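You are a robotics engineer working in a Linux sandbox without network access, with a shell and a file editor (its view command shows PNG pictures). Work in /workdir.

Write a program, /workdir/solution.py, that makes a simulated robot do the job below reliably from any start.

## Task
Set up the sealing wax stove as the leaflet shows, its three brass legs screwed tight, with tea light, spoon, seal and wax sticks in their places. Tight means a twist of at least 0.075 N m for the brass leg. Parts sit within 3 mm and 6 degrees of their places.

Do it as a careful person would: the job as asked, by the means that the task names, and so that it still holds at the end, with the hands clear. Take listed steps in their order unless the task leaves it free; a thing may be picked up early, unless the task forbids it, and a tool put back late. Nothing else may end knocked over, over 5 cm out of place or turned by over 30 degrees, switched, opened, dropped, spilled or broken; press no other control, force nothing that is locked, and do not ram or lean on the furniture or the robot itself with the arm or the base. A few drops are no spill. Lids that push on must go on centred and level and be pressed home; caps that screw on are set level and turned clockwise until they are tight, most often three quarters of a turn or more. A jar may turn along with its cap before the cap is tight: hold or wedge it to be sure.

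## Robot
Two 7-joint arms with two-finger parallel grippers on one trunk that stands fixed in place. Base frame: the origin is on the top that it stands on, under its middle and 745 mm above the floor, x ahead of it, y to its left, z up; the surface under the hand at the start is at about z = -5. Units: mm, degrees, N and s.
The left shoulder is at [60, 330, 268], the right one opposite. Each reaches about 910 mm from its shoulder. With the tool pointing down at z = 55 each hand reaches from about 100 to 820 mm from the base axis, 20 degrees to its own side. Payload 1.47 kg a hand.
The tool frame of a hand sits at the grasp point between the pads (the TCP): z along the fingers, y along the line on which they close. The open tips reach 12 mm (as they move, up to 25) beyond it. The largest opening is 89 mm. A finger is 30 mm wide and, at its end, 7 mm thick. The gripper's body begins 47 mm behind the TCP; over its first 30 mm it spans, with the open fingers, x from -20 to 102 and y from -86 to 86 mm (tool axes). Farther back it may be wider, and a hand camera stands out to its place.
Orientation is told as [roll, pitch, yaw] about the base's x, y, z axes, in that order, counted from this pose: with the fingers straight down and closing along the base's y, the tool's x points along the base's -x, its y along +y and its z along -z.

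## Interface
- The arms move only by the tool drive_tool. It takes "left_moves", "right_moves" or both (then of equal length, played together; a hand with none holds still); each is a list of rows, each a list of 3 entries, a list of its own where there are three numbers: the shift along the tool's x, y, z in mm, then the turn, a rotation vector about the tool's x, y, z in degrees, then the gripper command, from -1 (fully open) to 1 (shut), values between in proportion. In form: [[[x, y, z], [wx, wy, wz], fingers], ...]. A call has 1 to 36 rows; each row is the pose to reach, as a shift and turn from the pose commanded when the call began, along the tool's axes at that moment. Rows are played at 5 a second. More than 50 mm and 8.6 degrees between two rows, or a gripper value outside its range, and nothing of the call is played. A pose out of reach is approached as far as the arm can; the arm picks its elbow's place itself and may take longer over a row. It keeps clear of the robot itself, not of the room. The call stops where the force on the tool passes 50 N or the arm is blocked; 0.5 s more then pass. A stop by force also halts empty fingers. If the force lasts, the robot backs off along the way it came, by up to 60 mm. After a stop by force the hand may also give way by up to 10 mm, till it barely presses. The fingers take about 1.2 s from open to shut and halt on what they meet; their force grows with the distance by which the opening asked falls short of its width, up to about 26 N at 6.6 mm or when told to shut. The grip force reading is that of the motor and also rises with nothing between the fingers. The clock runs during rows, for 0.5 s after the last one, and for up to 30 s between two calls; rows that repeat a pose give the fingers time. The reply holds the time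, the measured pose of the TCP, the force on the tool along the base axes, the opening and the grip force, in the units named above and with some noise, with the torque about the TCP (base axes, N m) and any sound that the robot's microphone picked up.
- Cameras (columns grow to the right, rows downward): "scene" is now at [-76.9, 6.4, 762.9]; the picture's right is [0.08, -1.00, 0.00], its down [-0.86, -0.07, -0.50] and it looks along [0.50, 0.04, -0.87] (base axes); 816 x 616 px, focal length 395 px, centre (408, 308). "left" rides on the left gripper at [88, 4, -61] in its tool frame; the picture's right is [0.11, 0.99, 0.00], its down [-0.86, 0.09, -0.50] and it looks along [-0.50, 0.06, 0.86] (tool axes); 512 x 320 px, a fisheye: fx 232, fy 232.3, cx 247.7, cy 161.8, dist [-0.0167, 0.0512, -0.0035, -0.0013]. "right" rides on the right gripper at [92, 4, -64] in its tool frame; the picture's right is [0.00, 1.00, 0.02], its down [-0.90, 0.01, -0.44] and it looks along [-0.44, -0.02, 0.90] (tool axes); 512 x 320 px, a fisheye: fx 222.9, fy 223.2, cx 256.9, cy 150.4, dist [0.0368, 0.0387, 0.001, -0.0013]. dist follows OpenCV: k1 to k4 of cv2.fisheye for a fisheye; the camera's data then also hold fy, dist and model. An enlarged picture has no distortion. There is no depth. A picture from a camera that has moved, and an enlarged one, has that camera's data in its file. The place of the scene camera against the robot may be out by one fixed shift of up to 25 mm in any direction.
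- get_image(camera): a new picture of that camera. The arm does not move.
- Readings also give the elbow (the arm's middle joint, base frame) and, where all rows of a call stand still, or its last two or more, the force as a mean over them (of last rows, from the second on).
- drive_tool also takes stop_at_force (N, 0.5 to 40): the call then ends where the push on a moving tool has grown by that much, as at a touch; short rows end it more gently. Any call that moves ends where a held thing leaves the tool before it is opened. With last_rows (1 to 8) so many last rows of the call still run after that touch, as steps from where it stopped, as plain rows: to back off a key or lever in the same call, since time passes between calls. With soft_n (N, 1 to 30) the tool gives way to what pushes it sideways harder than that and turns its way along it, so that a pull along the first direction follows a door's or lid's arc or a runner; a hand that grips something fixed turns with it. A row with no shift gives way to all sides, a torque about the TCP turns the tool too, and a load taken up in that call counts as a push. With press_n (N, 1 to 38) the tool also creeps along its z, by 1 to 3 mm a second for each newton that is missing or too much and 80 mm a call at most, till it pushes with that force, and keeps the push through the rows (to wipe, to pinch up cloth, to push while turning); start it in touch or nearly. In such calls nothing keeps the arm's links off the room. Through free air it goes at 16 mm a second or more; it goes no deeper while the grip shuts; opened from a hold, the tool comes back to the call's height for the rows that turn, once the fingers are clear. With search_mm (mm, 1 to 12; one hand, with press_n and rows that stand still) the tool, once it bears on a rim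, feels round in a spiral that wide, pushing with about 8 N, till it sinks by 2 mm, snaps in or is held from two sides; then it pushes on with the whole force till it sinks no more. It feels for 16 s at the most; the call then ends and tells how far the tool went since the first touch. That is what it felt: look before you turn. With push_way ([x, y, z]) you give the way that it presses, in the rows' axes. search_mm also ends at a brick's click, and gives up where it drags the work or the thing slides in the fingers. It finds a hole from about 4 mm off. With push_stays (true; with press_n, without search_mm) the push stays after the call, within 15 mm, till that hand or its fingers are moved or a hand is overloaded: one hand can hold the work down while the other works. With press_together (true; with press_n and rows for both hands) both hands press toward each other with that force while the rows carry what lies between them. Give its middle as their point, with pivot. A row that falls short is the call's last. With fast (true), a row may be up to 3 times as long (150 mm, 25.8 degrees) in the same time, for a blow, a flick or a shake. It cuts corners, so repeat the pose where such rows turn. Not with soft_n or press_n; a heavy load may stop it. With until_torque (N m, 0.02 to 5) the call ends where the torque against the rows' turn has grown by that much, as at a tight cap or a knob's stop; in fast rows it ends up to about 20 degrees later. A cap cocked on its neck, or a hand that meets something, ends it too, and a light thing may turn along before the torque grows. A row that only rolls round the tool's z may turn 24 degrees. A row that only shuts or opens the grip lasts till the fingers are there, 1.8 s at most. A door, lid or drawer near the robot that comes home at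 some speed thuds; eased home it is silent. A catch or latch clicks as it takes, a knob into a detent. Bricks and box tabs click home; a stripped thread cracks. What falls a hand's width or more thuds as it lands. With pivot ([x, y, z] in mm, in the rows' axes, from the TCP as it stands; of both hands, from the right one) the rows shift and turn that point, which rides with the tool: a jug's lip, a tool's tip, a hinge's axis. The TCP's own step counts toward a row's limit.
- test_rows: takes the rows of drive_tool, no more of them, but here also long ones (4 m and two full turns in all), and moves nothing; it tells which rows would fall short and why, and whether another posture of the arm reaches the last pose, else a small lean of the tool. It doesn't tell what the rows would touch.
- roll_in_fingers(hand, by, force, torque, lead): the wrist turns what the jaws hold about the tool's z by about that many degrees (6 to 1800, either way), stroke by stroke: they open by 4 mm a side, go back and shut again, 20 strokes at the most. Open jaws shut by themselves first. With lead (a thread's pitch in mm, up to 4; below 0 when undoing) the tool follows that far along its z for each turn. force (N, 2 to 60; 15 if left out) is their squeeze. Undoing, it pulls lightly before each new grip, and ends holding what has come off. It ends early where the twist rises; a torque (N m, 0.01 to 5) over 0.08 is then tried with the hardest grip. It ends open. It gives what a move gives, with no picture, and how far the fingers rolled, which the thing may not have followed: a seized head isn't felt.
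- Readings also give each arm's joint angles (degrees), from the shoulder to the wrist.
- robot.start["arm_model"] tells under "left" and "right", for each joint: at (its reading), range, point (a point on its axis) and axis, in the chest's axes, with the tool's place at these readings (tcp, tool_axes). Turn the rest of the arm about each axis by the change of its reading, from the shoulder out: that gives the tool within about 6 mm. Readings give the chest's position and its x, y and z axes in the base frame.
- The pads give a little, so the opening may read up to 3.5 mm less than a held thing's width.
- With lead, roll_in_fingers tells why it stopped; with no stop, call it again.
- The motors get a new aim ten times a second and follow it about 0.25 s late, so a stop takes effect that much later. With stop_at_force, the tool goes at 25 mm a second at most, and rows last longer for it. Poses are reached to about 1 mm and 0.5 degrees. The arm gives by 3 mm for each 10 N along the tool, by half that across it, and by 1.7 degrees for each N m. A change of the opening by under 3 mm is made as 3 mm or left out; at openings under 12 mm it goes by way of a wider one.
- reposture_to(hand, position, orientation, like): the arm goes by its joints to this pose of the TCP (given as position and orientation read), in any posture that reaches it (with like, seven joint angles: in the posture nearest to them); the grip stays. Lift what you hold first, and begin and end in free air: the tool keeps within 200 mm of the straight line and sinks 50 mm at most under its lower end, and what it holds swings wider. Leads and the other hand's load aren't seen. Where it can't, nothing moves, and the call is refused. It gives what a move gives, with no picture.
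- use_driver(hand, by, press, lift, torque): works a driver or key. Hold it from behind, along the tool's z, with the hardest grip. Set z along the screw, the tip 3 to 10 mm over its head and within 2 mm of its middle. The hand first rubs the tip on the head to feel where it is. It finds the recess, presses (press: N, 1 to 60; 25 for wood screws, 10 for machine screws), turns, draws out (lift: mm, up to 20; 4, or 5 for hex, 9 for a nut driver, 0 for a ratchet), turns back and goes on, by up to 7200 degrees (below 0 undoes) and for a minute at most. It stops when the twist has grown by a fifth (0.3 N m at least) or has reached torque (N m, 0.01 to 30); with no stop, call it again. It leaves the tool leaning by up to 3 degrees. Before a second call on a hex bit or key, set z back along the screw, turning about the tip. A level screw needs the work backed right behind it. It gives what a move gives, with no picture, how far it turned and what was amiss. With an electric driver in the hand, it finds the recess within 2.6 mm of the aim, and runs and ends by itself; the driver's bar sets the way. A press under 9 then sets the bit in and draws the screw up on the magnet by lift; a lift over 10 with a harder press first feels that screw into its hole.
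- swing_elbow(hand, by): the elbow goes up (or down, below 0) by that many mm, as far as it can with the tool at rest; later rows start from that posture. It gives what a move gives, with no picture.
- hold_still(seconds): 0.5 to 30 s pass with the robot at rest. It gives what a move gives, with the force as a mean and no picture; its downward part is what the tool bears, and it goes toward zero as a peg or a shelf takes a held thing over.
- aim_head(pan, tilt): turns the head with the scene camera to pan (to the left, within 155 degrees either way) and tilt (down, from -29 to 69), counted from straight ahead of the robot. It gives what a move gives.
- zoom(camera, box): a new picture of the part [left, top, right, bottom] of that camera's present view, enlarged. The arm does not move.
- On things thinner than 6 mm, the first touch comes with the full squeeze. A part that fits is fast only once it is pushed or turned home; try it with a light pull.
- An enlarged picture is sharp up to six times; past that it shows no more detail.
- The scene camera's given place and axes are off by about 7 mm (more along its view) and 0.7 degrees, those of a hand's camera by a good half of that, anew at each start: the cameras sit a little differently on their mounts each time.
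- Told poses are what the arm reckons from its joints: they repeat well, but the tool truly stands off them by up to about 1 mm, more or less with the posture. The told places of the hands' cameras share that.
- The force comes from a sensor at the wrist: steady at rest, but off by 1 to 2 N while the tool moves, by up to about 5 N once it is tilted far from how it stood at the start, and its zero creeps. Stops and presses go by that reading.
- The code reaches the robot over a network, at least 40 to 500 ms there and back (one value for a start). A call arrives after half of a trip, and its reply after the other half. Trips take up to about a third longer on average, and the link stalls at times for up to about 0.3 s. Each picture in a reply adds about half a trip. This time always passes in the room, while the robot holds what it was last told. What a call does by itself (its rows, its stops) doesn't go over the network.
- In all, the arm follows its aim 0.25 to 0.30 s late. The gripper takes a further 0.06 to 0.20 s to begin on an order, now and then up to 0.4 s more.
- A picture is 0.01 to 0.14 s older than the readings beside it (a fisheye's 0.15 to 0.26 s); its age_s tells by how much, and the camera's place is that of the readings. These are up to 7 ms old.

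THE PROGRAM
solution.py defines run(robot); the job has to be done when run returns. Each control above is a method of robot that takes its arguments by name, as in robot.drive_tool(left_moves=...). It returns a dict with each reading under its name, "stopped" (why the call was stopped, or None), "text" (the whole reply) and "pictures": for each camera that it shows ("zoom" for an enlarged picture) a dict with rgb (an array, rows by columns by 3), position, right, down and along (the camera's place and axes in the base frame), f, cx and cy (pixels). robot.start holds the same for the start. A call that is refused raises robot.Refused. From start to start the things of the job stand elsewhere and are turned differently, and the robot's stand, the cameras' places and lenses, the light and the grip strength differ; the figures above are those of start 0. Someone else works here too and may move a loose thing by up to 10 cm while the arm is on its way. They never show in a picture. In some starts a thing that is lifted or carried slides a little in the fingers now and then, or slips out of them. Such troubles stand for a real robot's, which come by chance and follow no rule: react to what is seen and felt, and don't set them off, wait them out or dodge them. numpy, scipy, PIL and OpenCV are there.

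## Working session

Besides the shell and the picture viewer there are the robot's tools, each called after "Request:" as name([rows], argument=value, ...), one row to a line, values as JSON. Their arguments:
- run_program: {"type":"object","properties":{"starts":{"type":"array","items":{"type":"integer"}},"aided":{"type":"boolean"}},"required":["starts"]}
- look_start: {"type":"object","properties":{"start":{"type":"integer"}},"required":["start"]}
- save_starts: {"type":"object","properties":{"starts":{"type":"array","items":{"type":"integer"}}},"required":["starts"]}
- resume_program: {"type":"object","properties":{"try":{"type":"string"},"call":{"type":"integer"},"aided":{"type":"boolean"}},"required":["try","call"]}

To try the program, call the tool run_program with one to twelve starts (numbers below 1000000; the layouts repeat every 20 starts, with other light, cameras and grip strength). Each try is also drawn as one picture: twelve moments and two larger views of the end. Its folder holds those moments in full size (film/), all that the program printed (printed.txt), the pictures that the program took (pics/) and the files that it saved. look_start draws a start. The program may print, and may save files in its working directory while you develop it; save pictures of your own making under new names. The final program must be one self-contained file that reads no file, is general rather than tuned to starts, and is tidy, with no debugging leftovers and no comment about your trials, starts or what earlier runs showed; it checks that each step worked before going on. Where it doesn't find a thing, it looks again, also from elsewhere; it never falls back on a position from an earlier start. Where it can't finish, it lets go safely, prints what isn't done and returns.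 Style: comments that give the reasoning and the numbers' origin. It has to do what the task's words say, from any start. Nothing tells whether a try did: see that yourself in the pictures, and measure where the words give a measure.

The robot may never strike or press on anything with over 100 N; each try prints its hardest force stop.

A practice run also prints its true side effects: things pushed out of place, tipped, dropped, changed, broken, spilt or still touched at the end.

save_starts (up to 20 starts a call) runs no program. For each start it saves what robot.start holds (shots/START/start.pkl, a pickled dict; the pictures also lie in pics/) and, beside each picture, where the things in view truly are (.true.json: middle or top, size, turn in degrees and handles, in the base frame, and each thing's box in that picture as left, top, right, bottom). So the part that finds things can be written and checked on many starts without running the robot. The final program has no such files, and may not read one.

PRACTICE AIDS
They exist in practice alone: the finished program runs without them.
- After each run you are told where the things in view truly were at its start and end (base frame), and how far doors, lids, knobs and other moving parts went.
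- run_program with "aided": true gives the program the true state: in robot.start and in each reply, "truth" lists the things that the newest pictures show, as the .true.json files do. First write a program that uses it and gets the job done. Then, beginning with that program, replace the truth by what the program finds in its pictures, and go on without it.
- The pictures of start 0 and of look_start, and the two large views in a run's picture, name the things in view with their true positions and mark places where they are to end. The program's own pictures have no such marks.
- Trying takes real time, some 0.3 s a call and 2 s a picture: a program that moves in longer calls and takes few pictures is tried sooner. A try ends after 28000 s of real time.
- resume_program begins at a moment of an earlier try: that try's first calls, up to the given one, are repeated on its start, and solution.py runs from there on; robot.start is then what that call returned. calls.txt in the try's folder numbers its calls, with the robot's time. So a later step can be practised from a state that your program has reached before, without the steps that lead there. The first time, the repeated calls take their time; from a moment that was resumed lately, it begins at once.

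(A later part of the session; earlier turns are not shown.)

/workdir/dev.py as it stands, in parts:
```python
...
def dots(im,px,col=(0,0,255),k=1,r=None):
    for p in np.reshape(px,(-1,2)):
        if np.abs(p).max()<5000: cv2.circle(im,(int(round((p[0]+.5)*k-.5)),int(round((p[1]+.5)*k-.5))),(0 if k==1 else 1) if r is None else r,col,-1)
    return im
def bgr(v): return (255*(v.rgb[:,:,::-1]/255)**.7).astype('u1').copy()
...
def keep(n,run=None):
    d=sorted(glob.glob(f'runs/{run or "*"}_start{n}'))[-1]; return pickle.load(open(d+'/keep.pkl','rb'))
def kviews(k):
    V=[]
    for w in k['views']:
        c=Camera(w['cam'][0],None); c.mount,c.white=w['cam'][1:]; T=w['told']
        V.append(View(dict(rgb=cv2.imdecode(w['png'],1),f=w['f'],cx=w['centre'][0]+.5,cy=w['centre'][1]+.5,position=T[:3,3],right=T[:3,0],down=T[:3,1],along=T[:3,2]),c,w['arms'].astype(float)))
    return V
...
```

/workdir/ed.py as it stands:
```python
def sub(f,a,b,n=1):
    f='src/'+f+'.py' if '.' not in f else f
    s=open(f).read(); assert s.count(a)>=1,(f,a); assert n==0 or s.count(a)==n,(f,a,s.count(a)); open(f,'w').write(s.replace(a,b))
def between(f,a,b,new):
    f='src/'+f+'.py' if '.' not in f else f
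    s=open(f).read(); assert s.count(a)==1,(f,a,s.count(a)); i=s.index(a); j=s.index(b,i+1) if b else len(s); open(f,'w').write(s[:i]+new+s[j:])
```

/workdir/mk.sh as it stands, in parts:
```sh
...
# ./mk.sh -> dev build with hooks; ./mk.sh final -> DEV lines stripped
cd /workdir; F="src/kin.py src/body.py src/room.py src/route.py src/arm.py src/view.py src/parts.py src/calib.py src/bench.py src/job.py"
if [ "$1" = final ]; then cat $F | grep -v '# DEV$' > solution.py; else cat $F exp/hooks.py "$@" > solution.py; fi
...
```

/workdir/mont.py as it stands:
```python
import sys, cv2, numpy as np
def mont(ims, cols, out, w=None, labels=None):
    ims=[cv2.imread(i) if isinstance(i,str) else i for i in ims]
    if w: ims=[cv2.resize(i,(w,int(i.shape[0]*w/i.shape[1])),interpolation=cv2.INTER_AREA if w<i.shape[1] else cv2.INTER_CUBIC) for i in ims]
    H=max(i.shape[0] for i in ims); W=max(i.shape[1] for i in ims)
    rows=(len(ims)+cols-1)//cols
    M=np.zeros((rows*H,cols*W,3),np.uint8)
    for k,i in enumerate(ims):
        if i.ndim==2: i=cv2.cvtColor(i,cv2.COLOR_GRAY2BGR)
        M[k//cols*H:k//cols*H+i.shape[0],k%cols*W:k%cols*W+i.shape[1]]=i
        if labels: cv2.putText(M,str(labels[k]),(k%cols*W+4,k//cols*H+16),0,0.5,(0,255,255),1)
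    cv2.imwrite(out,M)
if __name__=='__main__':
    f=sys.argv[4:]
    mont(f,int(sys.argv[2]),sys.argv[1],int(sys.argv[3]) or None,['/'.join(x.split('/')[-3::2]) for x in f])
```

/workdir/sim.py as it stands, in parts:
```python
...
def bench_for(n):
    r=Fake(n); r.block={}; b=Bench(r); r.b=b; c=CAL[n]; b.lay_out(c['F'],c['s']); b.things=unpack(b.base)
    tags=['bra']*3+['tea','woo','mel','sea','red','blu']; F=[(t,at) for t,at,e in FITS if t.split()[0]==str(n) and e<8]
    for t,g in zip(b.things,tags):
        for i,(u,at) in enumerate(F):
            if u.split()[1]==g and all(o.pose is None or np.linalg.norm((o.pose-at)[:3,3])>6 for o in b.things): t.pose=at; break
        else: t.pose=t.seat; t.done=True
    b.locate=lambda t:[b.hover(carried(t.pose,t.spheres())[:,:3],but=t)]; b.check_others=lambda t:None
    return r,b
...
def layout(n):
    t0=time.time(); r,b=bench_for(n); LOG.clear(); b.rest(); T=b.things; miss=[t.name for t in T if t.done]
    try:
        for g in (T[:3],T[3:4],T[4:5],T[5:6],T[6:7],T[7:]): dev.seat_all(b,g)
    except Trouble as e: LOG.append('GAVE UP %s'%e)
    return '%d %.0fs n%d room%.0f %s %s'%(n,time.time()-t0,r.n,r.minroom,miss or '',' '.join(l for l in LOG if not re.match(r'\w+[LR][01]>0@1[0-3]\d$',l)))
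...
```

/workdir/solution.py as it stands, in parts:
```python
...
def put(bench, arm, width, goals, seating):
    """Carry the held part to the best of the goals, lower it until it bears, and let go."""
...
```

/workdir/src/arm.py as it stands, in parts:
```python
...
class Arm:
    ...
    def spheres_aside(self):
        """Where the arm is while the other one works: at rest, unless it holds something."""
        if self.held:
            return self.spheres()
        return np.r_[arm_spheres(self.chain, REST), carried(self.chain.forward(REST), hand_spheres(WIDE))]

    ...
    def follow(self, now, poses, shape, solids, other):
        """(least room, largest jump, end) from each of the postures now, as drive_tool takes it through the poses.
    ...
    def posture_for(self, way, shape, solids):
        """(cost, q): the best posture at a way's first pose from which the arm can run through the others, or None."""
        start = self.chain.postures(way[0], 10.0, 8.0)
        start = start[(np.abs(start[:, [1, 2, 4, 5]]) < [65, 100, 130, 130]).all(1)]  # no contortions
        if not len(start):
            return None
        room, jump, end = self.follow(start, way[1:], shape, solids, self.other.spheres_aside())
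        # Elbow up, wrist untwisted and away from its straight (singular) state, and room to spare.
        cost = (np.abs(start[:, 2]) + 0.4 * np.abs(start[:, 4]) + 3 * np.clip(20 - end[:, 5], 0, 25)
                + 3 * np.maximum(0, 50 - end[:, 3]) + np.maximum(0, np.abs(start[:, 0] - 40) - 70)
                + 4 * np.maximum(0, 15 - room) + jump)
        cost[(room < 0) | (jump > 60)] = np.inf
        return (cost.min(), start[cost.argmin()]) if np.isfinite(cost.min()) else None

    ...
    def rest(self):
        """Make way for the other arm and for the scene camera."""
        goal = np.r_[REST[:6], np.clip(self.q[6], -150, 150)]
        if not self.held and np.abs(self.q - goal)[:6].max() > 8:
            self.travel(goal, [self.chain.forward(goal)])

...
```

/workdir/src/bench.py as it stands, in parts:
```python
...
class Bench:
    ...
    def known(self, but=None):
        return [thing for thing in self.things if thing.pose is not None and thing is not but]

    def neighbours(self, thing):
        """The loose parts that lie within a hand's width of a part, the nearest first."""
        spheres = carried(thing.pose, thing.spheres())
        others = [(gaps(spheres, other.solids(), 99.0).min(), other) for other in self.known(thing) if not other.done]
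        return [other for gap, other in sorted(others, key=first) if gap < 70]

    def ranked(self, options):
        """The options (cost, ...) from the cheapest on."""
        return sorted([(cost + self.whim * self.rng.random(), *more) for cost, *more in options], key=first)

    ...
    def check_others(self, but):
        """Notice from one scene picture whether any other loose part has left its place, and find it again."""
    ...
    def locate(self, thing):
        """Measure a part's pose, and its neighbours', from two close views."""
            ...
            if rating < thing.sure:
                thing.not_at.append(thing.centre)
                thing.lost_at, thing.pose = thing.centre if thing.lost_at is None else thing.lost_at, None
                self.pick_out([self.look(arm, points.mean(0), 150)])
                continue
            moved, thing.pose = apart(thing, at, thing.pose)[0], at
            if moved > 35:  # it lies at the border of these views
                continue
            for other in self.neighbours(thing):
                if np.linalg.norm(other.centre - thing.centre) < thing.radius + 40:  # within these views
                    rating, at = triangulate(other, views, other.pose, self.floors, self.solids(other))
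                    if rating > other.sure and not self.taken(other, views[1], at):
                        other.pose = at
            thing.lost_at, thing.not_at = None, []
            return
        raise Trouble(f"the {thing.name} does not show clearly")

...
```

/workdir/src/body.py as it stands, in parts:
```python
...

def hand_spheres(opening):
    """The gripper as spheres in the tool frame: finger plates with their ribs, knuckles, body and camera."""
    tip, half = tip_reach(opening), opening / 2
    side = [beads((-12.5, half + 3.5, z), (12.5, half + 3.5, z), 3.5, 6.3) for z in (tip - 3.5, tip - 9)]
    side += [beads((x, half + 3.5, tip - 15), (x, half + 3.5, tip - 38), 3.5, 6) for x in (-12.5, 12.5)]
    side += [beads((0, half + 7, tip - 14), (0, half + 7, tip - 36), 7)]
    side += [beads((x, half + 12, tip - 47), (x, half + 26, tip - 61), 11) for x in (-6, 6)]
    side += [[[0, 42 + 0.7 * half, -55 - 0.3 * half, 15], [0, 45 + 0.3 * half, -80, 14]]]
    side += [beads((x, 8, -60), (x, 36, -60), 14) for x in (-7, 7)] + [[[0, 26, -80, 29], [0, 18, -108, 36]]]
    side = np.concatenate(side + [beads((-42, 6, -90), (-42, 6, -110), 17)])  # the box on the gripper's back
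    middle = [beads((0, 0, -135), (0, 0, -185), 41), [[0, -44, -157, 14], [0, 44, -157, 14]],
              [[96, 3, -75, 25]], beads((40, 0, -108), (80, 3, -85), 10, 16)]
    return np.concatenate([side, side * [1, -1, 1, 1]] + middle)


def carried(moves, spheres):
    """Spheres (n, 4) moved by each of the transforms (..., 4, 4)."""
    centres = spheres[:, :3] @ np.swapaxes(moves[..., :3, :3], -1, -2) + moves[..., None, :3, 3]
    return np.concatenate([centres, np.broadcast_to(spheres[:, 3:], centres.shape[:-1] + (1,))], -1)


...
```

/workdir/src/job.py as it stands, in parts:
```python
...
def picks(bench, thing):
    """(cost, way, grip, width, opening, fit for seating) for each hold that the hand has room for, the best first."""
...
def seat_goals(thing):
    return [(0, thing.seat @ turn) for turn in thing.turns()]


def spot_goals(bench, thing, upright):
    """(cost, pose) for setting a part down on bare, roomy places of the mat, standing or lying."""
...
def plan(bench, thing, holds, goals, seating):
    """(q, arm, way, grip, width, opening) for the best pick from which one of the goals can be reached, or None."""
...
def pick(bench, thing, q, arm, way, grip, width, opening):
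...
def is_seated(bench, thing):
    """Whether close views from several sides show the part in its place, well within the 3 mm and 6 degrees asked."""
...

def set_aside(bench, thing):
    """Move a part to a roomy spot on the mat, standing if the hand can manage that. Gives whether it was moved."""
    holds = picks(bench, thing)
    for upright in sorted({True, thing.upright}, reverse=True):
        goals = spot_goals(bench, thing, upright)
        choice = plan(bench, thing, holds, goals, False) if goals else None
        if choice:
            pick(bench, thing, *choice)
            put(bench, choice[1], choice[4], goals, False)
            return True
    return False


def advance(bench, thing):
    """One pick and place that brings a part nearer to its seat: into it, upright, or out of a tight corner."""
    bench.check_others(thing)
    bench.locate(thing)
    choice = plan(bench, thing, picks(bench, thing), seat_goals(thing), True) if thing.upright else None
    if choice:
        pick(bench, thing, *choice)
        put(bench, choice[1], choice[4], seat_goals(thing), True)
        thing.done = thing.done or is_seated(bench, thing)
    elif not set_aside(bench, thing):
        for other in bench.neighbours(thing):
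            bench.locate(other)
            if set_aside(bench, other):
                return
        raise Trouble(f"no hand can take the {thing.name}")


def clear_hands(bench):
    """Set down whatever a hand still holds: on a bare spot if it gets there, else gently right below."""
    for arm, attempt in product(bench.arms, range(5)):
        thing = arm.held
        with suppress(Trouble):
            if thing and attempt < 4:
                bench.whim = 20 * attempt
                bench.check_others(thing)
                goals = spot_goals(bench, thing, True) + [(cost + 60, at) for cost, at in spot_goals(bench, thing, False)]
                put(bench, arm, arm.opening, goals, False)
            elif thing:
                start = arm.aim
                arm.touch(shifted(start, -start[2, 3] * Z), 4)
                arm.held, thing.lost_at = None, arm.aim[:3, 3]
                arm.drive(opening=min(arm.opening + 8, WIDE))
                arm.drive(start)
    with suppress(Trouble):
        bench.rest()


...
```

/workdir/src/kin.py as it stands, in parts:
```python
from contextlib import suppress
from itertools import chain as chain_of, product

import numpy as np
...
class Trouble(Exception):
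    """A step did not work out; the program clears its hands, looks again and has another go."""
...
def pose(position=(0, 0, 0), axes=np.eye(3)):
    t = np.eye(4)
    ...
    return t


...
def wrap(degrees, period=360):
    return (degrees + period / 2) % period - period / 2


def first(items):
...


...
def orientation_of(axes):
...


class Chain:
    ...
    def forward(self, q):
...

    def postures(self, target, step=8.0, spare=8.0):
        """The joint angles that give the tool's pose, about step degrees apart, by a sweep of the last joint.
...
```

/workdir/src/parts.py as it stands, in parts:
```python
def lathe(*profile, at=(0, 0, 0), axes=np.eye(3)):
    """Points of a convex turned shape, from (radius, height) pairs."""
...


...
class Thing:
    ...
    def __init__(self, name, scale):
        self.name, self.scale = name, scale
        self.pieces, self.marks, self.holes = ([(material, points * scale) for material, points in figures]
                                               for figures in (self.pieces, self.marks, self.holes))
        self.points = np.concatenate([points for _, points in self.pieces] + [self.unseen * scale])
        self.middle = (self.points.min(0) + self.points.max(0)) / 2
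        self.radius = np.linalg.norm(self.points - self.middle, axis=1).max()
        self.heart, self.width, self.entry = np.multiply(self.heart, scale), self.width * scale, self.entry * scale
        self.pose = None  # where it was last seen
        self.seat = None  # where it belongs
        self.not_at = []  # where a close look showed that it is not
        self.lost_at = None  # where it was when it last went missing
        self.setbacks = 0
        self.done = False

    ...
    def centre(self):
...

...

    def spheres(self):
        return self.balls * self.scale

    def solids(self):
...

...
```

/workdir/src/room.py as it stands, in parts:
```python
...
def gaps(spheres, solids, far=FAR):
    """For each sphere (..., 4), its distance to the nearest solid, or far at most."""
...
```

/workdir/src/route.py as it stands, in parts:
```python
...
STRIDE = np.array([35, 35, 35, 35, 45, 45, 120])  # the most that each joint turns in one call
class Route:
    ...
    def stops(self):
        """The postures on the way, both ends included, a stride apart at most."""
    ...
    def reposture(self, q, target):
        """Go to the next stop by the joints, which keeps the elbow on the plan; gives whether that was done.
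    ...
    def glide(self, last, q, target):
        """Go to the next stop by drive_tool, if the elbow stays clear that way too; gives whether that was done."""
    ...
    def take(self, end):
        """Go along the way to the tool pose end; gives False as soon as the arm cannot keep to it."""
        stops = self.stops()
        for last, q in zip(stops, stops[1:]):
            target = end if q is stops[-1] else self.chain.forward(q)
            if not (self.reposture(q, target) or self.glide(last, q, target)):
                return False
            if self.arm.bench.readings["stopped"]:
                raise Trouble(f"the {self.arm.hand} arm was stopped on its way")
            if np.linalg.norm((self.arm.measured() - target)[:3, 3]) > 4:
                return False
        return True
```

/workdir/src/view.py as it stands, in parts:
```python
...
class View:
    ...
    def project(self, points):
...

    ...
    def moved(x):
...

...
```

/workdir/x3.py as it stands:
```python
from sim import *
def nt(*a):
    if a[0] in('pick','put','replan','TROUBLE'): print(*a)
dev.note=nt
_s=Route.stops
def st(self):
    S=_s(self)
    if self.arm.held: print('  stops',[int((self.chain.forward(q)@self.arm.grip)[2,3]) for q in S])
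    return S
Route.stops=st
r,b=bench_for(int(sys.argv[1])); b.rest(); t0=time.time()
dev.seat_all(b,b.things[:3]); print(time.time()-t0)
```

```bash
cd /workdir && cat src/view.py src/calib.py
```

```text
# A colour is (log red/green, log blue/green, log lightness), counted from the marble's white. Each material spans a
# range of these, in light and in the hand's shadow; brass also mirrors the green mat.
MATERIALS = {
    "brass": [(-0.75, 0.42), (-3.0, -0.7), (-3.0, 1.0)],
    "copper": [(0.38, 0.62), (-1.1, -0.35), (-2.2, 0.5)],
    "red wax": [(0.55, 2.0), (-0.5, 0.2), (-2.2, 0.2)],
    "blue wax": [(-0.9, 0.0), (0.17, 1.2), (-2.2, 0.2)],
    "white": [(-0.07, 0.07), (-0.16, 0.08), (-1.2, 0.6)],
    "dark wood": [(0.11, 0.36), (-0.36, 0.0), (-2.2, -0.6)],
    "light wood": [(0.17, 0.34), (-0.6, -0.22), (-1.6, 0.0)],
    "mat": [(-0.8, -0.22), (-0.4, 0.05), (-2.5, -0.3)],
    "any": [(-np.inf, np.inf)] * 3,
}
MATERIALS = {name: np.array(ranges, np.float32) for name, ranges in MATERIALS.items()}


def likeness(colours, material):
    """1 for colours within the material's range, falling off softly outside it."""
    beyond = np.maximum(np.maximum(material[..., 0] - colours, colours - material[..., 1]), 0)
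    return np.exp(-(beyond**2) @ np.float32([0.08, 0.13, 0.25]) ** -2)


def edginess(inner, outer, material):
    """From 0 to 1, how much two colours look like the inside and the outside of an edge of that material."""
    step = np.sqrt((inner - outer) ** 2 @ np.float32([1, 1, 0.3]))
    match = (0.2 + 0.8 * likeness(inner, material)) * (1 - 0.55 * likeness(outer, material))
    return step / (step + 0.15) * np.where(np.isinf(material[..., 0, 0]), 0.85, match)


class Camera:
    """What is found out about a camera: how it truly sits against its told pose, and what white looks like to it."""

    def __init__(self, name, picture):
        self.name, self.lens = name, picture
        self.mount = np.eye(4)
        self.white = np.full(3, np.log(170))

    def box(self, told, centre, radius):
        """The box in the plain picture that holds a ball, with the camera at the told pose."""
        middle = apply(inv(told @ self.mount), centre)
        local = middle + radius * rot(middle, np.arange(0, 360, 30)) @ unit(np.cross(middle, Y))
        flat = local[:, :2] / np.maximum(local[:, 2:], 1.0)
        if self.lens.get("model") == "fisheye":
            tangent = np.linalg.norm(flat, axis=1, keepdims=True)
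            angle = np.arctan(tangent)
            flat = flat / tangent * angle * np.polyval(np.r_[self.lens["dist"][::-1], 1], angle**2)
        pixels = flat * self.lens["f"] + [self.lens["cx"], self.lens["cy"]]
        size = np.array(self.lens["rgb"].shape[1::-1])
        span = np.clip(np.ptp(pixels, axis=0), 104, size)  # a smaller box would be enlarged past its sharpness
        low = np.clip((pixels.min(0) + pixels.max(0) - span) / 2, 0, size - span)
        return [int(v) for v in np.r_[low, low + span]]


class View:
    """A picture without distortion, with its camera's told pose and the spheres of the arms that may hide things."""

    def __init__(self, picture, camera, arms=np.zeros((0, 4))):
        self.rgb, self.camera, self.arms = picture["rgb"], camera, arms
        self.f, self.centre = picture["f"], np.array([picture["cx"], picture["cy"]]) - 0.5
        self.told = camera_pose(picture)
        self.plain = cv2.GaussianBlur(self.rgb.astype(np.float32), (0, 0), 0.8) + 6  # the offset quiets dark grain
        self.balance()

    def balance(self):
        """Logarithms make a colour's ratios the same in light and in shadow."""
        r, g, b = cv2.split(np.log(self.plain) - self.camera.white.astype(np.float32))
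        self.colours = cv2.merge([r - g, b - g, np.maximum(np.maximum(r, g), b)])

    @property
    def pose(self):
        return self.told @ self.camera.mount

    @property
    def eye(self):
        return self.pose[:3, 3]

    def project(self, points):
        t = self.pose
        local = (np.asarray(points, float) - t[:3, 3]) @ t[:3, :3]
        return self.centre + self.f * local[..., :2] / np.maximum(local[..., 2:], 1.0)

    def on_level(self, pixels, height):
        flat = (np.asarray(pixels, float) - self.centre) / self.f
        rays = np.concatenate([flat, np.ones_like(flat[..., :1])], -1) @ self.pose[:3, :3].T
        return self.eye + rays * (height - self.eye[2]) / np.minimum(rays[..., 2:], -1e-3)

    def inside(self, pixels, border=2):
        return ((pixels >= border) & (pixels < np.array(self.rgb.shape[1::-1]) - 1 - border)).all(-1)

    def scale(self, point):
        """Pixels to the millimetre at a point."""
        return self.f / max((point - self.eye) @ self.pose[:3, 2], 10)

    def sees(self, points, solids=()):
        """Which points lie in the picture with no arm and none of the solids in front of them."""
        return self.inside(self.project(points), 4) & in_sight(self.eye, points, self.arms, solids)

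    def edges(self, pixels, inward, materials, reach):
        """The best edge within reach of each pixel, along its normal: (pixels, edginess).

        The materials pick the edge. The plain colours then place it, as logarithms would shift a blurred edge
        toward its darker side.
        """
        def across(image, half):
            return sample(image, pixels[:, None] + inward[:, None] * np.linspace(-half, half, 4 * half + 1)[:, None])

        reach = int(np.clip(reach, 2, 90))
        offsets = np.linspace(-reach, reach, 4 * reach + 1)
        colours = across(self.colours, reach + 2)
        values = edginess(colours[:, 8:], colours[:, :-8], materials[:, None])
        best = (values * (1 - 0.4 * (offsets / reach) ** 2)).argmax(1)
        pixels = pixels + inward * offsets[best, None]
        plain = across(self.plain, 4)
        profile = np.einsum("nmc,nc->nm", plain, plain[:, -4:].mean(1) - plain[:, :4].mean(1))
        rise = np.maximum(profile[:, 2:] - profile[:, :-2], 1e-3) ** 3
        pixels = pixels + inward * (rise @ np.linspace(-3.5, 3.5, 15) / rise.sum(1))[:, None]
        return pixels, values[np.arange(len(best)), best]


def in_sight(eye, points, spheres, solids=()):
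    """Which points have neither a sphere nor a solid between them and the eye."""
    rays, centres = points - eye, spheres[:, :3] - eye
    ahead = unit(rays) @ centres.T
    along = np.clip(ahead, 0, np.linalg.norm(rays, axis=1)[:, None])
    covered = (centres**2).sum(1) - 2 * along * ahead + along**2 < spheres[:, 3] ** 2
    covered &= np.linalg.norm(centres, axis=1) > spheres[:, 3] + 20  # not by the camera's own housing
    steps = np.r_[2:30:2, 30:130:5, 130:900:15]
    probes = points[:, None] - unit(rays)[:, None] * steps[steps < np.linalg.norm(rays[0]) * 0.8][:, None]
    return ~covered.any(1) & (gaps(np.concatenate([probes, 0 * probes[..., :1]], -1), solids, 1.0) > 0).all(1)


def sample(image, pixels):
    """The image's values at pixels (n, m, 2), between the pixel centres too."""
    return cv2.remap(image, pixels.astype(np.float32), None, cv2.INTER_LINEAR, borderMode=cv2.BORDER_REPLICATE)


def camera_pose(picture):
    axes = np.array([picture["right"], picture["down"], picture["along"]]).T
    return pose(picture["position"], Rotation.from_matrix(axes).as_matrix())


def outline(thing, view, at, count):
    """The edges that the view would show of a thing at a pose: (its own points, inward normals, materials).

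    They are the border of its convex pieces taken together, and the whole border of each mark and hole.
    """
    figures, from_above = [], unit(view.eye - apply(at, thing.middle)) @ at[:3, 2] > 0.3
    for material, points in thing.pieces + thing.marks * int(from_above) + thing.holes:
        pixels = view.project(apply(at, points))
        k = cv2.convexHull(pixels.astype(np.float32), returnPoints=False)[:, 0]
        k = np.r_[k, k[0]]
        sides = np.diff(pixels[k], axis=0) + 1e-9
        way = np.r_[0, np.cumsum(np.linalg.norm(sides, axis=1))]
        figures.append((material, points[k], pixels[k[:-1]], unit(sides) @ [[0, 1], [-1, 0]], way))
    spacing = sum(figure[4][-1] for figure in figures) / count
    found = []
    for i, (material, points, _, inward, way) in enumerate(figures):
        stops = np.arange(spacing / 2, way[-1], spacing)
        points = np.stack([np.interp(stops, way, column) for column in points.T], 1)
        pixels, keep = view.project(apply(at, points)), np.ones(len(stops), bool)
        for j, (_, _, corners, normals, _) in enumerate(figures[:len(thing.pieces)]):
            if j != i < len(thing.pieces):
                keep &= (pixels @ normals.T - (corners * normals).sum(1)).min(1) < -1
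        sign = 1 if i < len(figures) - len(thing.holes) else -1
        found.append((points[keep], sign * inward[np.searchsorted(way, stops[keep]) - 1],
                      np.tile(MATERIALS[material], (keep.sum(), 1, 1))))
    return [np.concatenate(column) for column in zip(*found)]


def rate(thing, view, at, shifts, slack, solids=None):
    """How well the thing's edges show, give or take slack mm, at a pose moved by each of the shifts.

    Given solids, edges that they or the arms hide count only a little against it.
    """
    points, inward, materials = outline(thing, view, at, 70 if np.size(shifts) > 3 else thing.detail)
    points = apply(at, points)
    seen = np.ones(len(points), bool) if solids is None else view.sees(points, solids)
    pixels = view.project(points + np.reshape(shifts, (-1, 1, 3)))
    step = inward * max(slack * view.scale(points[0]), 2.0)
    values = edginess(sample(view.colours, pixels + step), sample(view.colours, pixels - step), materials)
    return (values * view.inside(pixels)) @ seen / (0.8 * seen.sum() + 0.2 * len(seen))


def align(arrange, spread, reaches, solids=()):
    """Find the numbers x, about spread from zero, for which the edges of things best meet those in the pictures.

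    arrange(x) gives a list of (thing, view, pose). Each round looks for edges within the next reach (mm) and takes
    a few Gauss-Newton steps in which stray edges count ever less.
    """
    x, spread = np.zeros(len(spread)), np.array(spread, float)
    for reach in reaches:
        sightings = []
        for thing, view, at in arrange(x):
            points, inward, materials = outline(thing, view, at, thing.detail)
            world = apply(at, points)
            scale = view.scale(world.mean(0))
            pixels, values = view.edges(view.project(world), inward, materials, reach * scale)
            weights = np.sqrt(np.clip(2 * values - 0.16, 0, 1) * view.sees(world, solids))
            sightings.append((points, pixels, inward / max(0.6, reach * scale / 5), weights))
        trust = np.concatenate([sighting[3] for sighting in sightings])

        def misfits(numbers):
            return np.concatenate([((view.project(apply(at, points)) - pixels) * inward).sum(1) for
                                   (_, view, at), (points, pixels, inward, _) in zip(arrange(numbers), sightings)])

        slope = np.array([misfits(x + nudge) - misfits(x - nudge) for nudge in np.eye(len(x)) * 0.005]).T * 100
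        for _ in range(4):
            now = misfits(x)
            weights = 0.4 * trust / np.sqrt(1 + now**2)  # neighbouring edge points err together, hence the 0.4
            x = x - np.linalg.lstsq(np.r_[slope * weights[:, None], np.diag(1 / spread)],
                                    np.r_[now * weights, x / spread], rcond=None)[0]
    arrange(x)
    return x


def fit(thing, views, at, spread, solids=(), reaches=(4, 2.5, 1.5, 1), axes=np.eye(3)):
    """The thing's pose near at; spread tells how far it may shift along and turn about the axes.

    An arm stands a little off its told pose, differently in each posture, so each of several views may stray.
    """
    def moved(x):
        middle = apply(at, thing.middle)
        return pose(middle + axes @ x[:3], from_rotvec(axes @ x[3:6])) @ shifted(at, -middle)

    def arrange(x):
        return [(thing, view, shifted(moved(x), view.told[:3, :2] @ stray))
                for view, stray in zip(views, x[6:].reshape(-1, 2))]

    strays = [0.4 if len(views) > 1 else 0.001] * 2 * len(views)
    return moved(align(arrange, list(spread) + strays, reaches, solids))


def sized(frame, scale):
    return frame @ np.diag([scale, scale, scale, 1])


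USUAL_SCALE = 0.96
MAT_TINT = (-0.48, 0, -0.15)  # the logarithms of the mat's red and blue against the marble's, at equal green
USUAL_TOP = 28.0  # the bench lies at about z = -5, the board is 12 mm thick and the base 22


def guess_white(view):
    """A first white for a view's camera, whatever its cast: the least red colour in the picture is the mat's."""
    colours = np.log(cv2.blur(view.plain, (5, 5))).reshape(-1, 3)
    tints = (colours - colours[:, 1:2])[colours[:, 1] > np.log(35)]
    mat = np.median(tints[tints[:, 0] <= np.percentile(tints[:, 0], 2)], 0)
    view.camera.white = np.log(170) + mat - MAT_TINT
    view.balance()


def rough_base(view):
    """The base's frame, to a few centimetres, from the outline of the green board in a scene picture."""
    guess_white(view)
    green = (likeness(view.colours, MATERIALS["mat"]) > 0.7).astype(np.uint8)
    pixels = np.argwhere(cv2.morphologyEx(green, cv2.MORPH_OPEN, np.ones((5, 5))))[:, ::-1]
    points = view.on_level(pixels, USUAL_TOP - 22)[:, :2]
    if len(points) < 2000:
        raise Trouble("the green board is not in view")
    points = points[np.linalg.norm(points - np.median(points, 0), axis=1) < 480]
    (x, y), (a, b), angle = cv2.minAreaRect(points.astype(np.float32))
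    yaw = wrap(angle + 90 * (a > b), 180) - 90  # its length runs to the robot's right
    return pose((x, y, USUAL_TOP), rot(Z, yaw)) @ pose((0, -20, 0))


def spot_base(view, guess):
    """The base's frame as one view shows it, near a guess; its marble also sets that camera's white."""
    guess_white(view)
    base = Base("base", USUAL_SCALE)
    shifts = np.array(list(product(range(-60, 61, 4), range(-120, 121, 4), [0])))
    tried = []
    for yaw in range(-8, 9, 2):
        at = guess @ pose(axes=rot(Z, yaw))
        ratings = rate(base, view, at, shifts, 6) + rate(base, view, at, shifts, 3)
        tried.append((ratings.max(), shifted(at, shifts[ratings.argmax()])))
    at = fit(base, [view], max(tried, key=first)[1], (20, 20, 0.01, 0.01, 0.01, 5), reaches=(10, 8))
    marble = apply(at, list(product((-92, -70, -10, 10, 25), (-42, -30, 30, 42), [0])))
    colours = np.log(sample(view.plain, view.project(marble)[None])[0])
    view.camera.white = np.median(colours - colours[:, 1:2], 0) + np.percentile(colours[:, 1], 80)
    view.balance()
    return at


def calibrate(hand_views, scene_views, guess, top=None):
    """Fit the base's frame and scale together with the mounts of the cameras; gives (frame, scale).

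    A hand camera's mount shows in views with the hand turned different ways. Only its place along the fingers does
    not: that needs top, the height of the base as the fingers felt it.
    """
    base, board = Base("base", 1), Board("board", 1)
    views = hand_views + scene_views
    cameras = list({view.camera: None for view in views})
    spotted = [spot_base(view, guess) for view in views]
    start = pose(np.median([at[:3, 3] for at in spotted[:len(hand_views)]], 0), spotted[0][:3, :3])
    start[2, 3] = start[2, 3] if top is None else top
    scene = scene_views[-1]
    scene_shift = scene.camera.mount[:3, 3] + (start - spotted[-1])[:3, 3] @ scene.told[:3, :3]

    def frame_and_scale(x):
        return shifted(start @ pose(axes=rot(Z, x[3])), x[:3]), USUAL_SCALE + x[4] / 100

    def arrange(x):
        at = sized(*frame_and_scale(x))
        mounts, strays = np.split(x[5:], [6 * len(cameras)])
        for camera, mount in zip(cameras, mounts.reshape(-1, 6)):
            camera.mount = pose(mount[:3] + scene_shift * (camera is scene.camera), from_rotvec(mount[3:]))
        return ([(base, view, shifted(at, stray)) for view, stray in zip(hand_views, strays.reshape(-1, 3))]
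                + [(thing, view, at) for view in scene_views for thing in (base, board)])

    # The spreads are the errors that the robot's description gives, the arm's own stray in each posture last.
    spread = ([20, 20, 6 if top is None else 0.01, 3, 4] + [3, 3, 3, 0.3, 0.3, 0.3] * (len(cameras) - 1)
              + [15, 15, 15, 0.6, 0.6, 0.6] + [0.4] * 3 * len(hand_views))
    x = align(arrange, spread, (14, 10, 7, 5, 3, 2, 1.5, 1.5))
    if min(rate(thing, view, at, [0, 0, 0], 1.0, [])[0] for thing, view, at in arrange(x) if thing is base) < 0.35:
        raise Trouble("the base does not show clearly")
    return frame_and_scale(x)
```

```bash
cd /workdir && pkill -f "sim.py layouts"; cat ed.py; python - <<'E'
from ed import *
sub('src/arm.py','''        start = start[(np.abs(start[:, [1, 2, 4, 5]]) < [65, 100, 130, 130]).all(1)]  # no contortions
''','''        start = start[(np.abs(start[:, [1, 2, 4, 5]]) < [65, 100, 130, 130]).all(1)]  # no contortions
        if not self.bench.whim:  # a wrist bent backward needs long ways round, so it is kept for second attempts
            start = start[start[:, 5] > 8]
''')
sub('src/route.py','''            target = end if q is stops[-1] else self.chain.forward(q)
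            if not (self.reposture(q, target) or self.glide(last, q, target)):
''','''            target = end if q is stops[-1] else self.chain.forward(q)
            strayed = np.abs((self.arm.q - last) / STRIDE)[3:6].max() > 1
            if strayed or not (self.reposture(q, target) or self.glide(last, q, target)):
''')
E
cat > x4.py <<'E'
from sim import *
import cProfile,pstats
p=cProfile.Profile(); p.enable(); print(layout(int(sys.argv[1]))); p.disable()
pstats.Stats(p).sort_stats('cumtime').print_stats(22)
E
(timeout 550 python x4.py 10 2>&1 | cut -c1-170 | grep -v '^$' | head -30) & (timeout 550 python x3.py 4 2>&1 | cut -c1-220 | tail -n +17| head -30); wait
```

```text
def sub(f,a,b,n=1):
    f='src/'+f+'.py' if '.' not in f else f
    s=open(f).read(); assert s.count(a)>=1,(f,a); assert n==0 or s.count(a)==n,(f,a,s.count(a)); open(f,'w').write(s.replace(a,b))
def between(f,a,b,new):
    f='src/'+f+'.py' if '.' not in f else f
    s=open(f).read(); assert s.count(a)==1,(f,a,s.count(a)); i=s.index(a); j=s.index(b,i+1) if b else len(s); open(f,'w').write(s[:i]+new+s[j:])
put brass leg True [278.73 -29.31  73.9 ] [   0.     -0.   -149.06] open 29.936454739493797 q [ 57.56  -4.61   1.11 133.28   0.11  51.33  89.5 ]
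  stops [111, 113, 115, 118, 120]
39.683061361312866
10 361s n927 room40 ['spoon'] legL13>14@99lie legL44>45@88 GAVE UP the brass leg cannot be seated
         115647845 function calls (115647823 primitive calls) in 361.323 seconds
   Ordered by: cumulative time
   List reduced from 345 to 22 due to restriction <22>
   ncalls  tottime  percall  cumtime  percall filename:lineno(function)
        1    0.000    0.000  361.323  361.323 /workdir/sim.py:67(layout)
        1    0.001    0.001  361.193  361.193 src/job.py:383(seat_all)
       48    0.095    0.002  361.192    7.525 src/job.py:346(advance)
       48    0.013    0.000  288.635    6.013 src/job.py:333(set_aside)
       95    0.492    0.005  266.972    2.810 src/job.py:86(plan)
     9472    1.195    0.000  198.566    0.021 src/arm.py:83(posture_for)
     7252    0.560    0.000  147.596    0.020 src/arm.py:68(follow)
      573    2.005    0.003  145.895    0.255 src/job.py:66(placing)
    23905   20.627    0.001   93.401    0.004 src/kin.py:116(postures)
    22279    0.591    0.000   87.536    0.004 src/arm.py:63(link_room)
      575    0.097    0.000   73.835    0.128 src/bench.py:57(cheapest)
    11007    1.334    0.000   71.669    0.007 src/job.py:3(leeway)
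    93624   39.436    0.000   68.299    0.001 src/room.py:28(gaps)
    22582    1.119    0.000   60.186    0.003 src/arm.py:57(own_room)
       94    1.691    0.018   54.556    0.580 src/job.py:24(picks)
    62462    2.834    0.000   51.281    0.001 src/body.py:28(hand_spheres)
   749544    5.654    0.000   48.079    0.000 src/body.py:3(beads)
   981340   28.133    0.000   45.621    0.000 src/kin.py:28(rot)
    23905   36.408    0.002   36.408    0.002 src/kin.py:58(wrap)
    45164   31.646    0.001   35.661    0.001 src/room.py:44(sphere_gap)
   708778    8.353    0.000   34.906    0.000 src/kin.py:98(joint)
    53692    2.528    0.000   32.911    0.001 src/body.py:49(arm_spheres)
```

```bash
cd /workdir && python - <<'E'
from ed import *
sub('kin','''    return (degrees + period / 2) % period - period / 2
''','''    return degrees - period * np.round(degrees / period)
''')
sub('kin','''from contextlib import suppress
''','''from contextlib import suppress
from functools import lru_cache
''')
sub('body','''def hand_spheres(opening):''','''@lru_cache(200)
def hand_spheres(opening):''')
sub('parts','''        self.lost_at = None  # where it was when it last went missing
''','''        self.lost_at = None  # where it was when it last went missing
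        self.parked_at = None  # the roomy spot on which it was last set down
''')
sub('parts','''    def spheres(self):
        return self.balls''','''    @property
    def parked(self):
        return self.upright and self.parked_at is not None and np.linalg.norm(self.centre - self.parked_at) < 10

    def spheres(self):
        return self.balls''')
between('bench','    def neighbours(self, thing):','    def ranked','''    def neighbours(self, thing, at):
        """The loose parts that lie within a hand's width of a part at a pose, the nearest first."""
        spheres = carried(at, thing.spheres())
        others = [(gaps(spheres, other.solids(), 99.0).min(), other) for other in self.known(thing) if not other.done]
        return [other for gap, other in sorted(others, key=first) if gap < 70]

''')
sub('bench','for other in self.neighbours(thing):','for other in self.neighbours(thing, at):')
between('job','def set_aside(bench, thing):','def clear_hands','''def set_aside(bench, thing):
    """Move a part to a roomy spot on the mat, standing if the hand can manage that. Gives whether it was moved."""
    holds = picks(bench, thing)
    for upright in sorted({True, thing.upright}, reverse=True):
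        goals = spot_goals(bench, thing, upright)
        choice = plan(bench, thing, holds, goals, False) if goals else None
        if choice:
            pick(bench, thing, *choice)
            put(bench, choice[1], choice[4], goals, False)
            thing.parked_at = thing.centre
            return True
    return False


def advance(bench, thing):
    """One pick and place that brings a part nearer to its seat: into it, upright, or with more room round it."""
    bench.check_others(thing)
    bench.locate(thing)
    choice = plan(bench, thing, picks(bench, thing), seat_goals(thing), True) if thing.upright else None
    if choice:
        pick(bench, thing, *choice)
        put(bench, choice[1], choice[4], seat_goals(thing), True)
        thing.done = thing.done or is_seated(bench, thing)
    elif thing.parked or not set_aside(bench, thing):
        for other in bench.neighbours(thing, thing.seat if thing.parked else thing.pose):
            if not other.parked:
                bench.locate(other)
                if set_aside(bench, other):
                    return
        thing.parked_at = None
        raise Trouble(f"no hand can bring the {thing.name} to its seat")


''')
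sub('sim.py',"        else: t.pose=t.seat; t.done=True\n","        else: t.pose=pose([3000,0,0]); t.done=True\n")
E
timeout 570 python sim.py layouts "[4,7,10,11,12,13,14,15,16,17,18,19]" 2>&1 | cut -c1-260
```

```text
4 40s n262 room19  legL62>30@80 legL30>62@93 legL47>45@142 rinL8>0@120 bluR24>24@120
7 50s n285 room33  legL45>45@88 legL61>29@69 legL46>45@87 spoR8>7@124 spoL7>0@121
10 62s n262 room15 ['spoon'] legL13>14@99lie legL44>45@88 legL61>30@81 legL44>45@119
11 49s n255 room22  legL47>45@91 legR47>45@157 legL45>45@76 spoR7>0@121
12 42s n150 room8  legL27>27@91lie legL44>45@84 !no hand can bring the brass leg to its seat legR44>45@148 !no hand can bring the brass leg to its seat !no hand can bring the brass leg to its seat !no hand can bring the brass leg to its seat !no hand can bring
13 40s n256 room10  legL33>62@77 legR27>62@116 legR47>45@144 rinL14>0@115 seaR25>24@115 redR25>24@115 bluR24>25@115
14 70s n288 room13  legL13>14@99lie legL44>45@92 legL60>30@81 legL44>45@88 spoR8>0@121 redR24>24@121 bluR25>24@121
15 80s n297 room21  legL59>30@72 legL45>45@69 legL21 !no clear way for the left arm>20@118lie legL14 !no clear way for the left arm>14@91lie legL44>45@185 spoL16>7@113 redR25>25@116
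16 44s n227 room17 ['brass leg'] legL44>45@89 legR63>45@86 spoR5>7@122 seaR24>24@124 redR26>24@122 bluR24>25@122
17 41s n264 room25  legL26>62@95 legL29>62@149 legR28>62@84 spoR33>24@147
18 70s n293 room13  legL59>30@80 legR28>62@123 legR12 !no clear way for the right arm>13@99lie legL14>76@99 spoR16>7@149 redR24>25@121 bluR24>24@121
19 44s n268 room8  legL48>45@70 legL43>45@83 legL44>45@83 spoR7>8@115 redR25>25@115 bluR25>25@115
```

```bash
cd /workdir && grep -h -E "^#[0-9]+ (pick|put|TROUBLE|GIVING|CRASH)" runs/01[34]_start1[13]2/log.txt | cut -c1-200 | head -14; cat > x5.py <<'E'
from sim import *
r,b=bench_for(12); b.rest()
for t in b.things[:3]: print(t.centre,t.pose[:3,2])
t=min(b.things[:3],key=lambda t:np.linalg.norm(t.centre[:2]))
H=picks(b,t); print(len(H))
for cost,way,grip,width,opening,seats in H[:40]:
    s='%.0f %s w%.0f'%(cost,orientation_of(way[2][:3,:3]).round(),width)
    for a in b.arms:
        P=a.chain.postures(way[0],10.,8.)
        if len(P):
            room,jump,end=a.follow(P,way[1:],hand_spheres(opening),b.solids(),a.other.spheres_aside()); i=room.argmax(); s+=' | %s %d room %.0f jump %.0f q %s'%(a.hand[0],len(P),room[i],jump[i],P[i].round())
    print(s)
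E
python x5.py | cut -c1-230
```

```text
#78 pick brass leg right [ 167.21 -121.56   34.26] [ 0.   59.68 31.87] open 30.44 q [  32.43   23.22   14.94  121.69    9.31   93.67 -167.  ]
#90 put brass leg False [305.47 212.07  48.46] [  0. -30. 160.] open 30.44 q [56.15 37.37 -0.73 87.55 32.25 66.97 59.5 ]
#113 pick brass leg left [286.   219.54  50.61] [ -0.04   0.18 -91.4 ] open 30.44 q [ 25.58 -41.     0.64 164.28   0.32  56.83 114.5 ]
#124 put brass leg True [264.99 130.98  71.77] [ -0.     0.   163.84] open 30.44 q [ 45.99 -33.33  -1.8  157.52  -1.19  55.8   29.  ]
#178 pick brass leg left [221.26 341.79  37.53] [  0.   -28.69 164.62] open 22.44 q [  3.04 -23.25   1.39 158.68  -5.02  72.84  -8.5 ]
#189 put brass leg False [292.03 224.17  37.41] [   0.  -28. -140.] open 30.44 q [  8.47 -13.22  -0.04 155.73  24.11  59.27  32.  ]
#208 pick brass leg left [281.59 216.16  36.05] [  0.   -13.67  39.65] open 30.44 q [ 40.06 -41.24  -1.39 171.95 -19.37  48.2  -88.5 ]
#220 put brass leg False [269.77 306.57  38.46] [-0. 76. 60.] open 30.44 q [ -39.25   22.78    9.49  136.99   27.51   92.37 -167.  ]
#243 pick brass leg left [258.85 287.7   50.61] [   0.02    0.2  -136.48] open 30.44 q [ 37.26 -61.54 -25.52 170.45 -23.93  70.16  76.5 ]
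#254 put brass leg True [293.14  79.85  71.76] [  -0.      0.   -136.16] open 30.44 q [ 45.96 -20.32   1.04 147.95   0.45  52.36  90.5 ]
#311 pick brass leg left [68.73 55.8  26.15] [20.86 43.38 87.51] open 18.94 q [ 126.81  -70.19  -68.99  170.89  119.62  -26.62 -167.  ]
#333 put brass leg False [273.06 307.85  48.87] [   0.  -45. -125.] open 30.44 q [-25.73  -6.47   6.03 151.38  25.44  75.92  19.5 ]
#334 TROUBLE it found no way there; nothing moved
#334 put brass leg False [273.06 307.85  48.87] [   0.  -45. -125.] open 30.50 q [-25.73  -6.47   6.03 151.38  25.44  75.92  19.5 ]
[213.31 343.63  12.7 ] [-0.97  0.26 -0.  ]
[56.92 40.71  1.32] [0.3  0.96 0.01]
[ 153.23 -130.4    13.01] [0.85 0.53 0.01]
0
```

```bash
cd /workdir && ls runs | grep -E "12$|32$"; cat show.py; grep -E "^#(29[0-9]|30[0-9]|31[0-9]|32[0-9]) " runs/014_start132/log.txt | cut -c1-200 | head; cat >> x5.py <<'E'
_l=dev.leeway
def lw(bench,thing,ways,width):
    ways=np.reshape(ways,(-1,3,4,4))
    others=[s for s in bench.solids(thing) if s not in bench.floors]
    for w in ways:
        shape=np.r_[hand_spheres(width+4.5),hand_spheres(width)]; shape[shape[:,3]>12,3]+=3
        sp=carried(w,shape); g=gaps(sp,others,8.); R.append((g.min(),gaps(sp,bench.floors,2.).min(),orientation_of(w[2][:3,:3]).round(),w[2][:3,3].round(),g.min(1).round(1),shape[g.min(0).argmin()].round()))
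    return _l(bench,thing,ways,width)
R=[]; dev.leeway=lw; picks(b,t)
for x in sorted([x for x in R if x[1]>.5],key=lambda x:-x[0])[:10]: print(*x)
print(b.floors[1].top, max(x[1] for x in R))
E
python x5.py | cut -c1-230
```

```text
008_start112
014_start132
import pickle,sys,re,glob,cv2
from mont import mont
ims=[]
for r in sys.argv[1].split(','):
    S=pickle.load(open(sorted(glob.glob(f'runs/*_start{r}'))[-1]+'/shots.pkl','rb'))
    ims+=[cv2.imdecode(j,1) for i,(t,row) in enumerate(S) if re.search(sys.argv[2],f'[{i}] {t}') for j in row]
c=int(sys.argv[3]) if len(sys.argv)>3 else 6
mont(ims[:48],c,'pics/m.png',min(300,1600//c))
#296 [34] seated brass leg 0.55 [292.6  80.5  54.7] tilt 0.2 err [-0.4  0.5  1.7] tt 0
#296 seated? [-0.58  0.68  1.22] 0.24
#311 [35] locate brass leg 0.67 [57.5 41.7  1.8] tilt 90.3 err [0.5 0.7 0.8] tt 90
#311 pick brass leg left [68.73 55.8  26.15] [20.86 43.38 87.51] open 18.94 q [ 126.81  -70.19  -68.99  170.89  119.62  -26.62 -167.  ]
#327 [36] near brass leg 0.78 [57.2 40.6  1.8] tilt 90.3 err [ 0.2 -0.4  0.8] tt 90
[213.31 343.63  12.7 ] [-0.97  0.26 -0.  ]
[56.92 40.71  1.32] [0.3  0.96 0.01]
[ 153.23 -130.4    13.01] [0.85 0.53 0.01]
0
-0.17898286849752765 1.7211757691954688 [21. 43. 87.] [68. 55. 26.] [ 8.   2.7 -0.2] [12. 13. 22.  4.]
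-2.0768684245993896 1.568632310920421 [-28.  56.  49.] [58. 65. 23.] [ 8.  -2.1 -0.4] [12. 13. 22.  4.]
-2.3729859106415887 2.0 [ 0. 45. 73.] [62. 57. 25.] [ 8.  -2.4 -2.4] [12. 13. 22.  4.]
-3.0959841790480525 2.0 [ 0. 45. 73.] [62. 57. 27.] [ 8.  -3.1 -3.1] [12. 13. 22.  4.]
-5.210150502169789 1.502484403602793 [-17. -27. -99.] [66. 47. 26.] [ 7.3 -2.2 -5.2] [-12. -13.  22.   4.]
-5.766345477707517 1.502484403602793 [17. 27. 81.] [66. 47. 26.] [ 7.3 -2.2 -5.8] [ 96.   3. -75.  28.]
-6.307056239606695 1.659660387296114 [21. 43. 87.] [66. 47. 26.] [ 8.  -3.2 -6.3] [12. 13. 22.  4.]
-6.358004086326801 2.0 [  -0.  -28. -107.] [60. 50. 25.] [ 8.  -6.4 -6.4] [-12. -13.  22.   4.]
-6.358004086326801 2.0 [ 0. 28. 73.] [60. 50. 25.] [ 8.  -6.4 -6.4] [12. 13. 22.  4.]
-7.197247713328025 1.7211258529296884 [-21.  43.  58.] [56. 58. 26.] [ 8.  -7.2 -5.2] [12. 13. 22.  4.]
-6.10169569876696 2.0
```

```bash
cd /workdir && sed -n 40,80p dev.py | cut -c1-220; python - <<'E'
from dev import *
K=keep(132); ims=[]
for i in (35,36):
    for v in kviews(K[i]):
        im=bgr(v)
        for z,c in ((-6,(0,255,255)),(58,(255,0,255))): dots(im,v.project(lathe((56,z))),c,r=1)
        ims.append(im)
mont(ims,3,'pics/m.png',512)
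E
```

```text
judge=trace=note
def keep(n,run=None):
    d=sorted(glob.glob(f'runs/{run or "*"}_start{n}'))[-1]; return pickle.load(open(d+'/keep.pkl','rb'))
def kviews(k):
    V=[]
    for w in k['views']:
        c=Camera(w['cam'][0],None); c.mount,c.white=w['cam'][1:]; T=w['told']
        V.append(View(dict(rgb=cv2.imdecode(w['png'],1),f=w['f'],cx=w['centre'][0]+.5,cy=w['centre'][1]+.5,position=T[:3,3],right=T[:3,0],down=T[:3,1],along=T[:3,2]),c,w['arms'].astype(float)))
    return V
class FakeRobot:
    def __init__(s,start): s.start=start
_ST={}
def kbench(k):
    if not _ST: _ST.update(load(0)['start'])
    b=Bench(FakeRobot(_ST)); b.readings.update(k['readings']); b.lay_out(k['base'],k['s']); b.things=unpack(b.base)
    for t,p,d in zip(b.things,k['poses'],k['done']): t.pose,t.done=p,d
    for a,g in zip(b.arms,k['grips']): a.grip=g; a.aim=a.measured()
    return b,b.things[k['i']]
```

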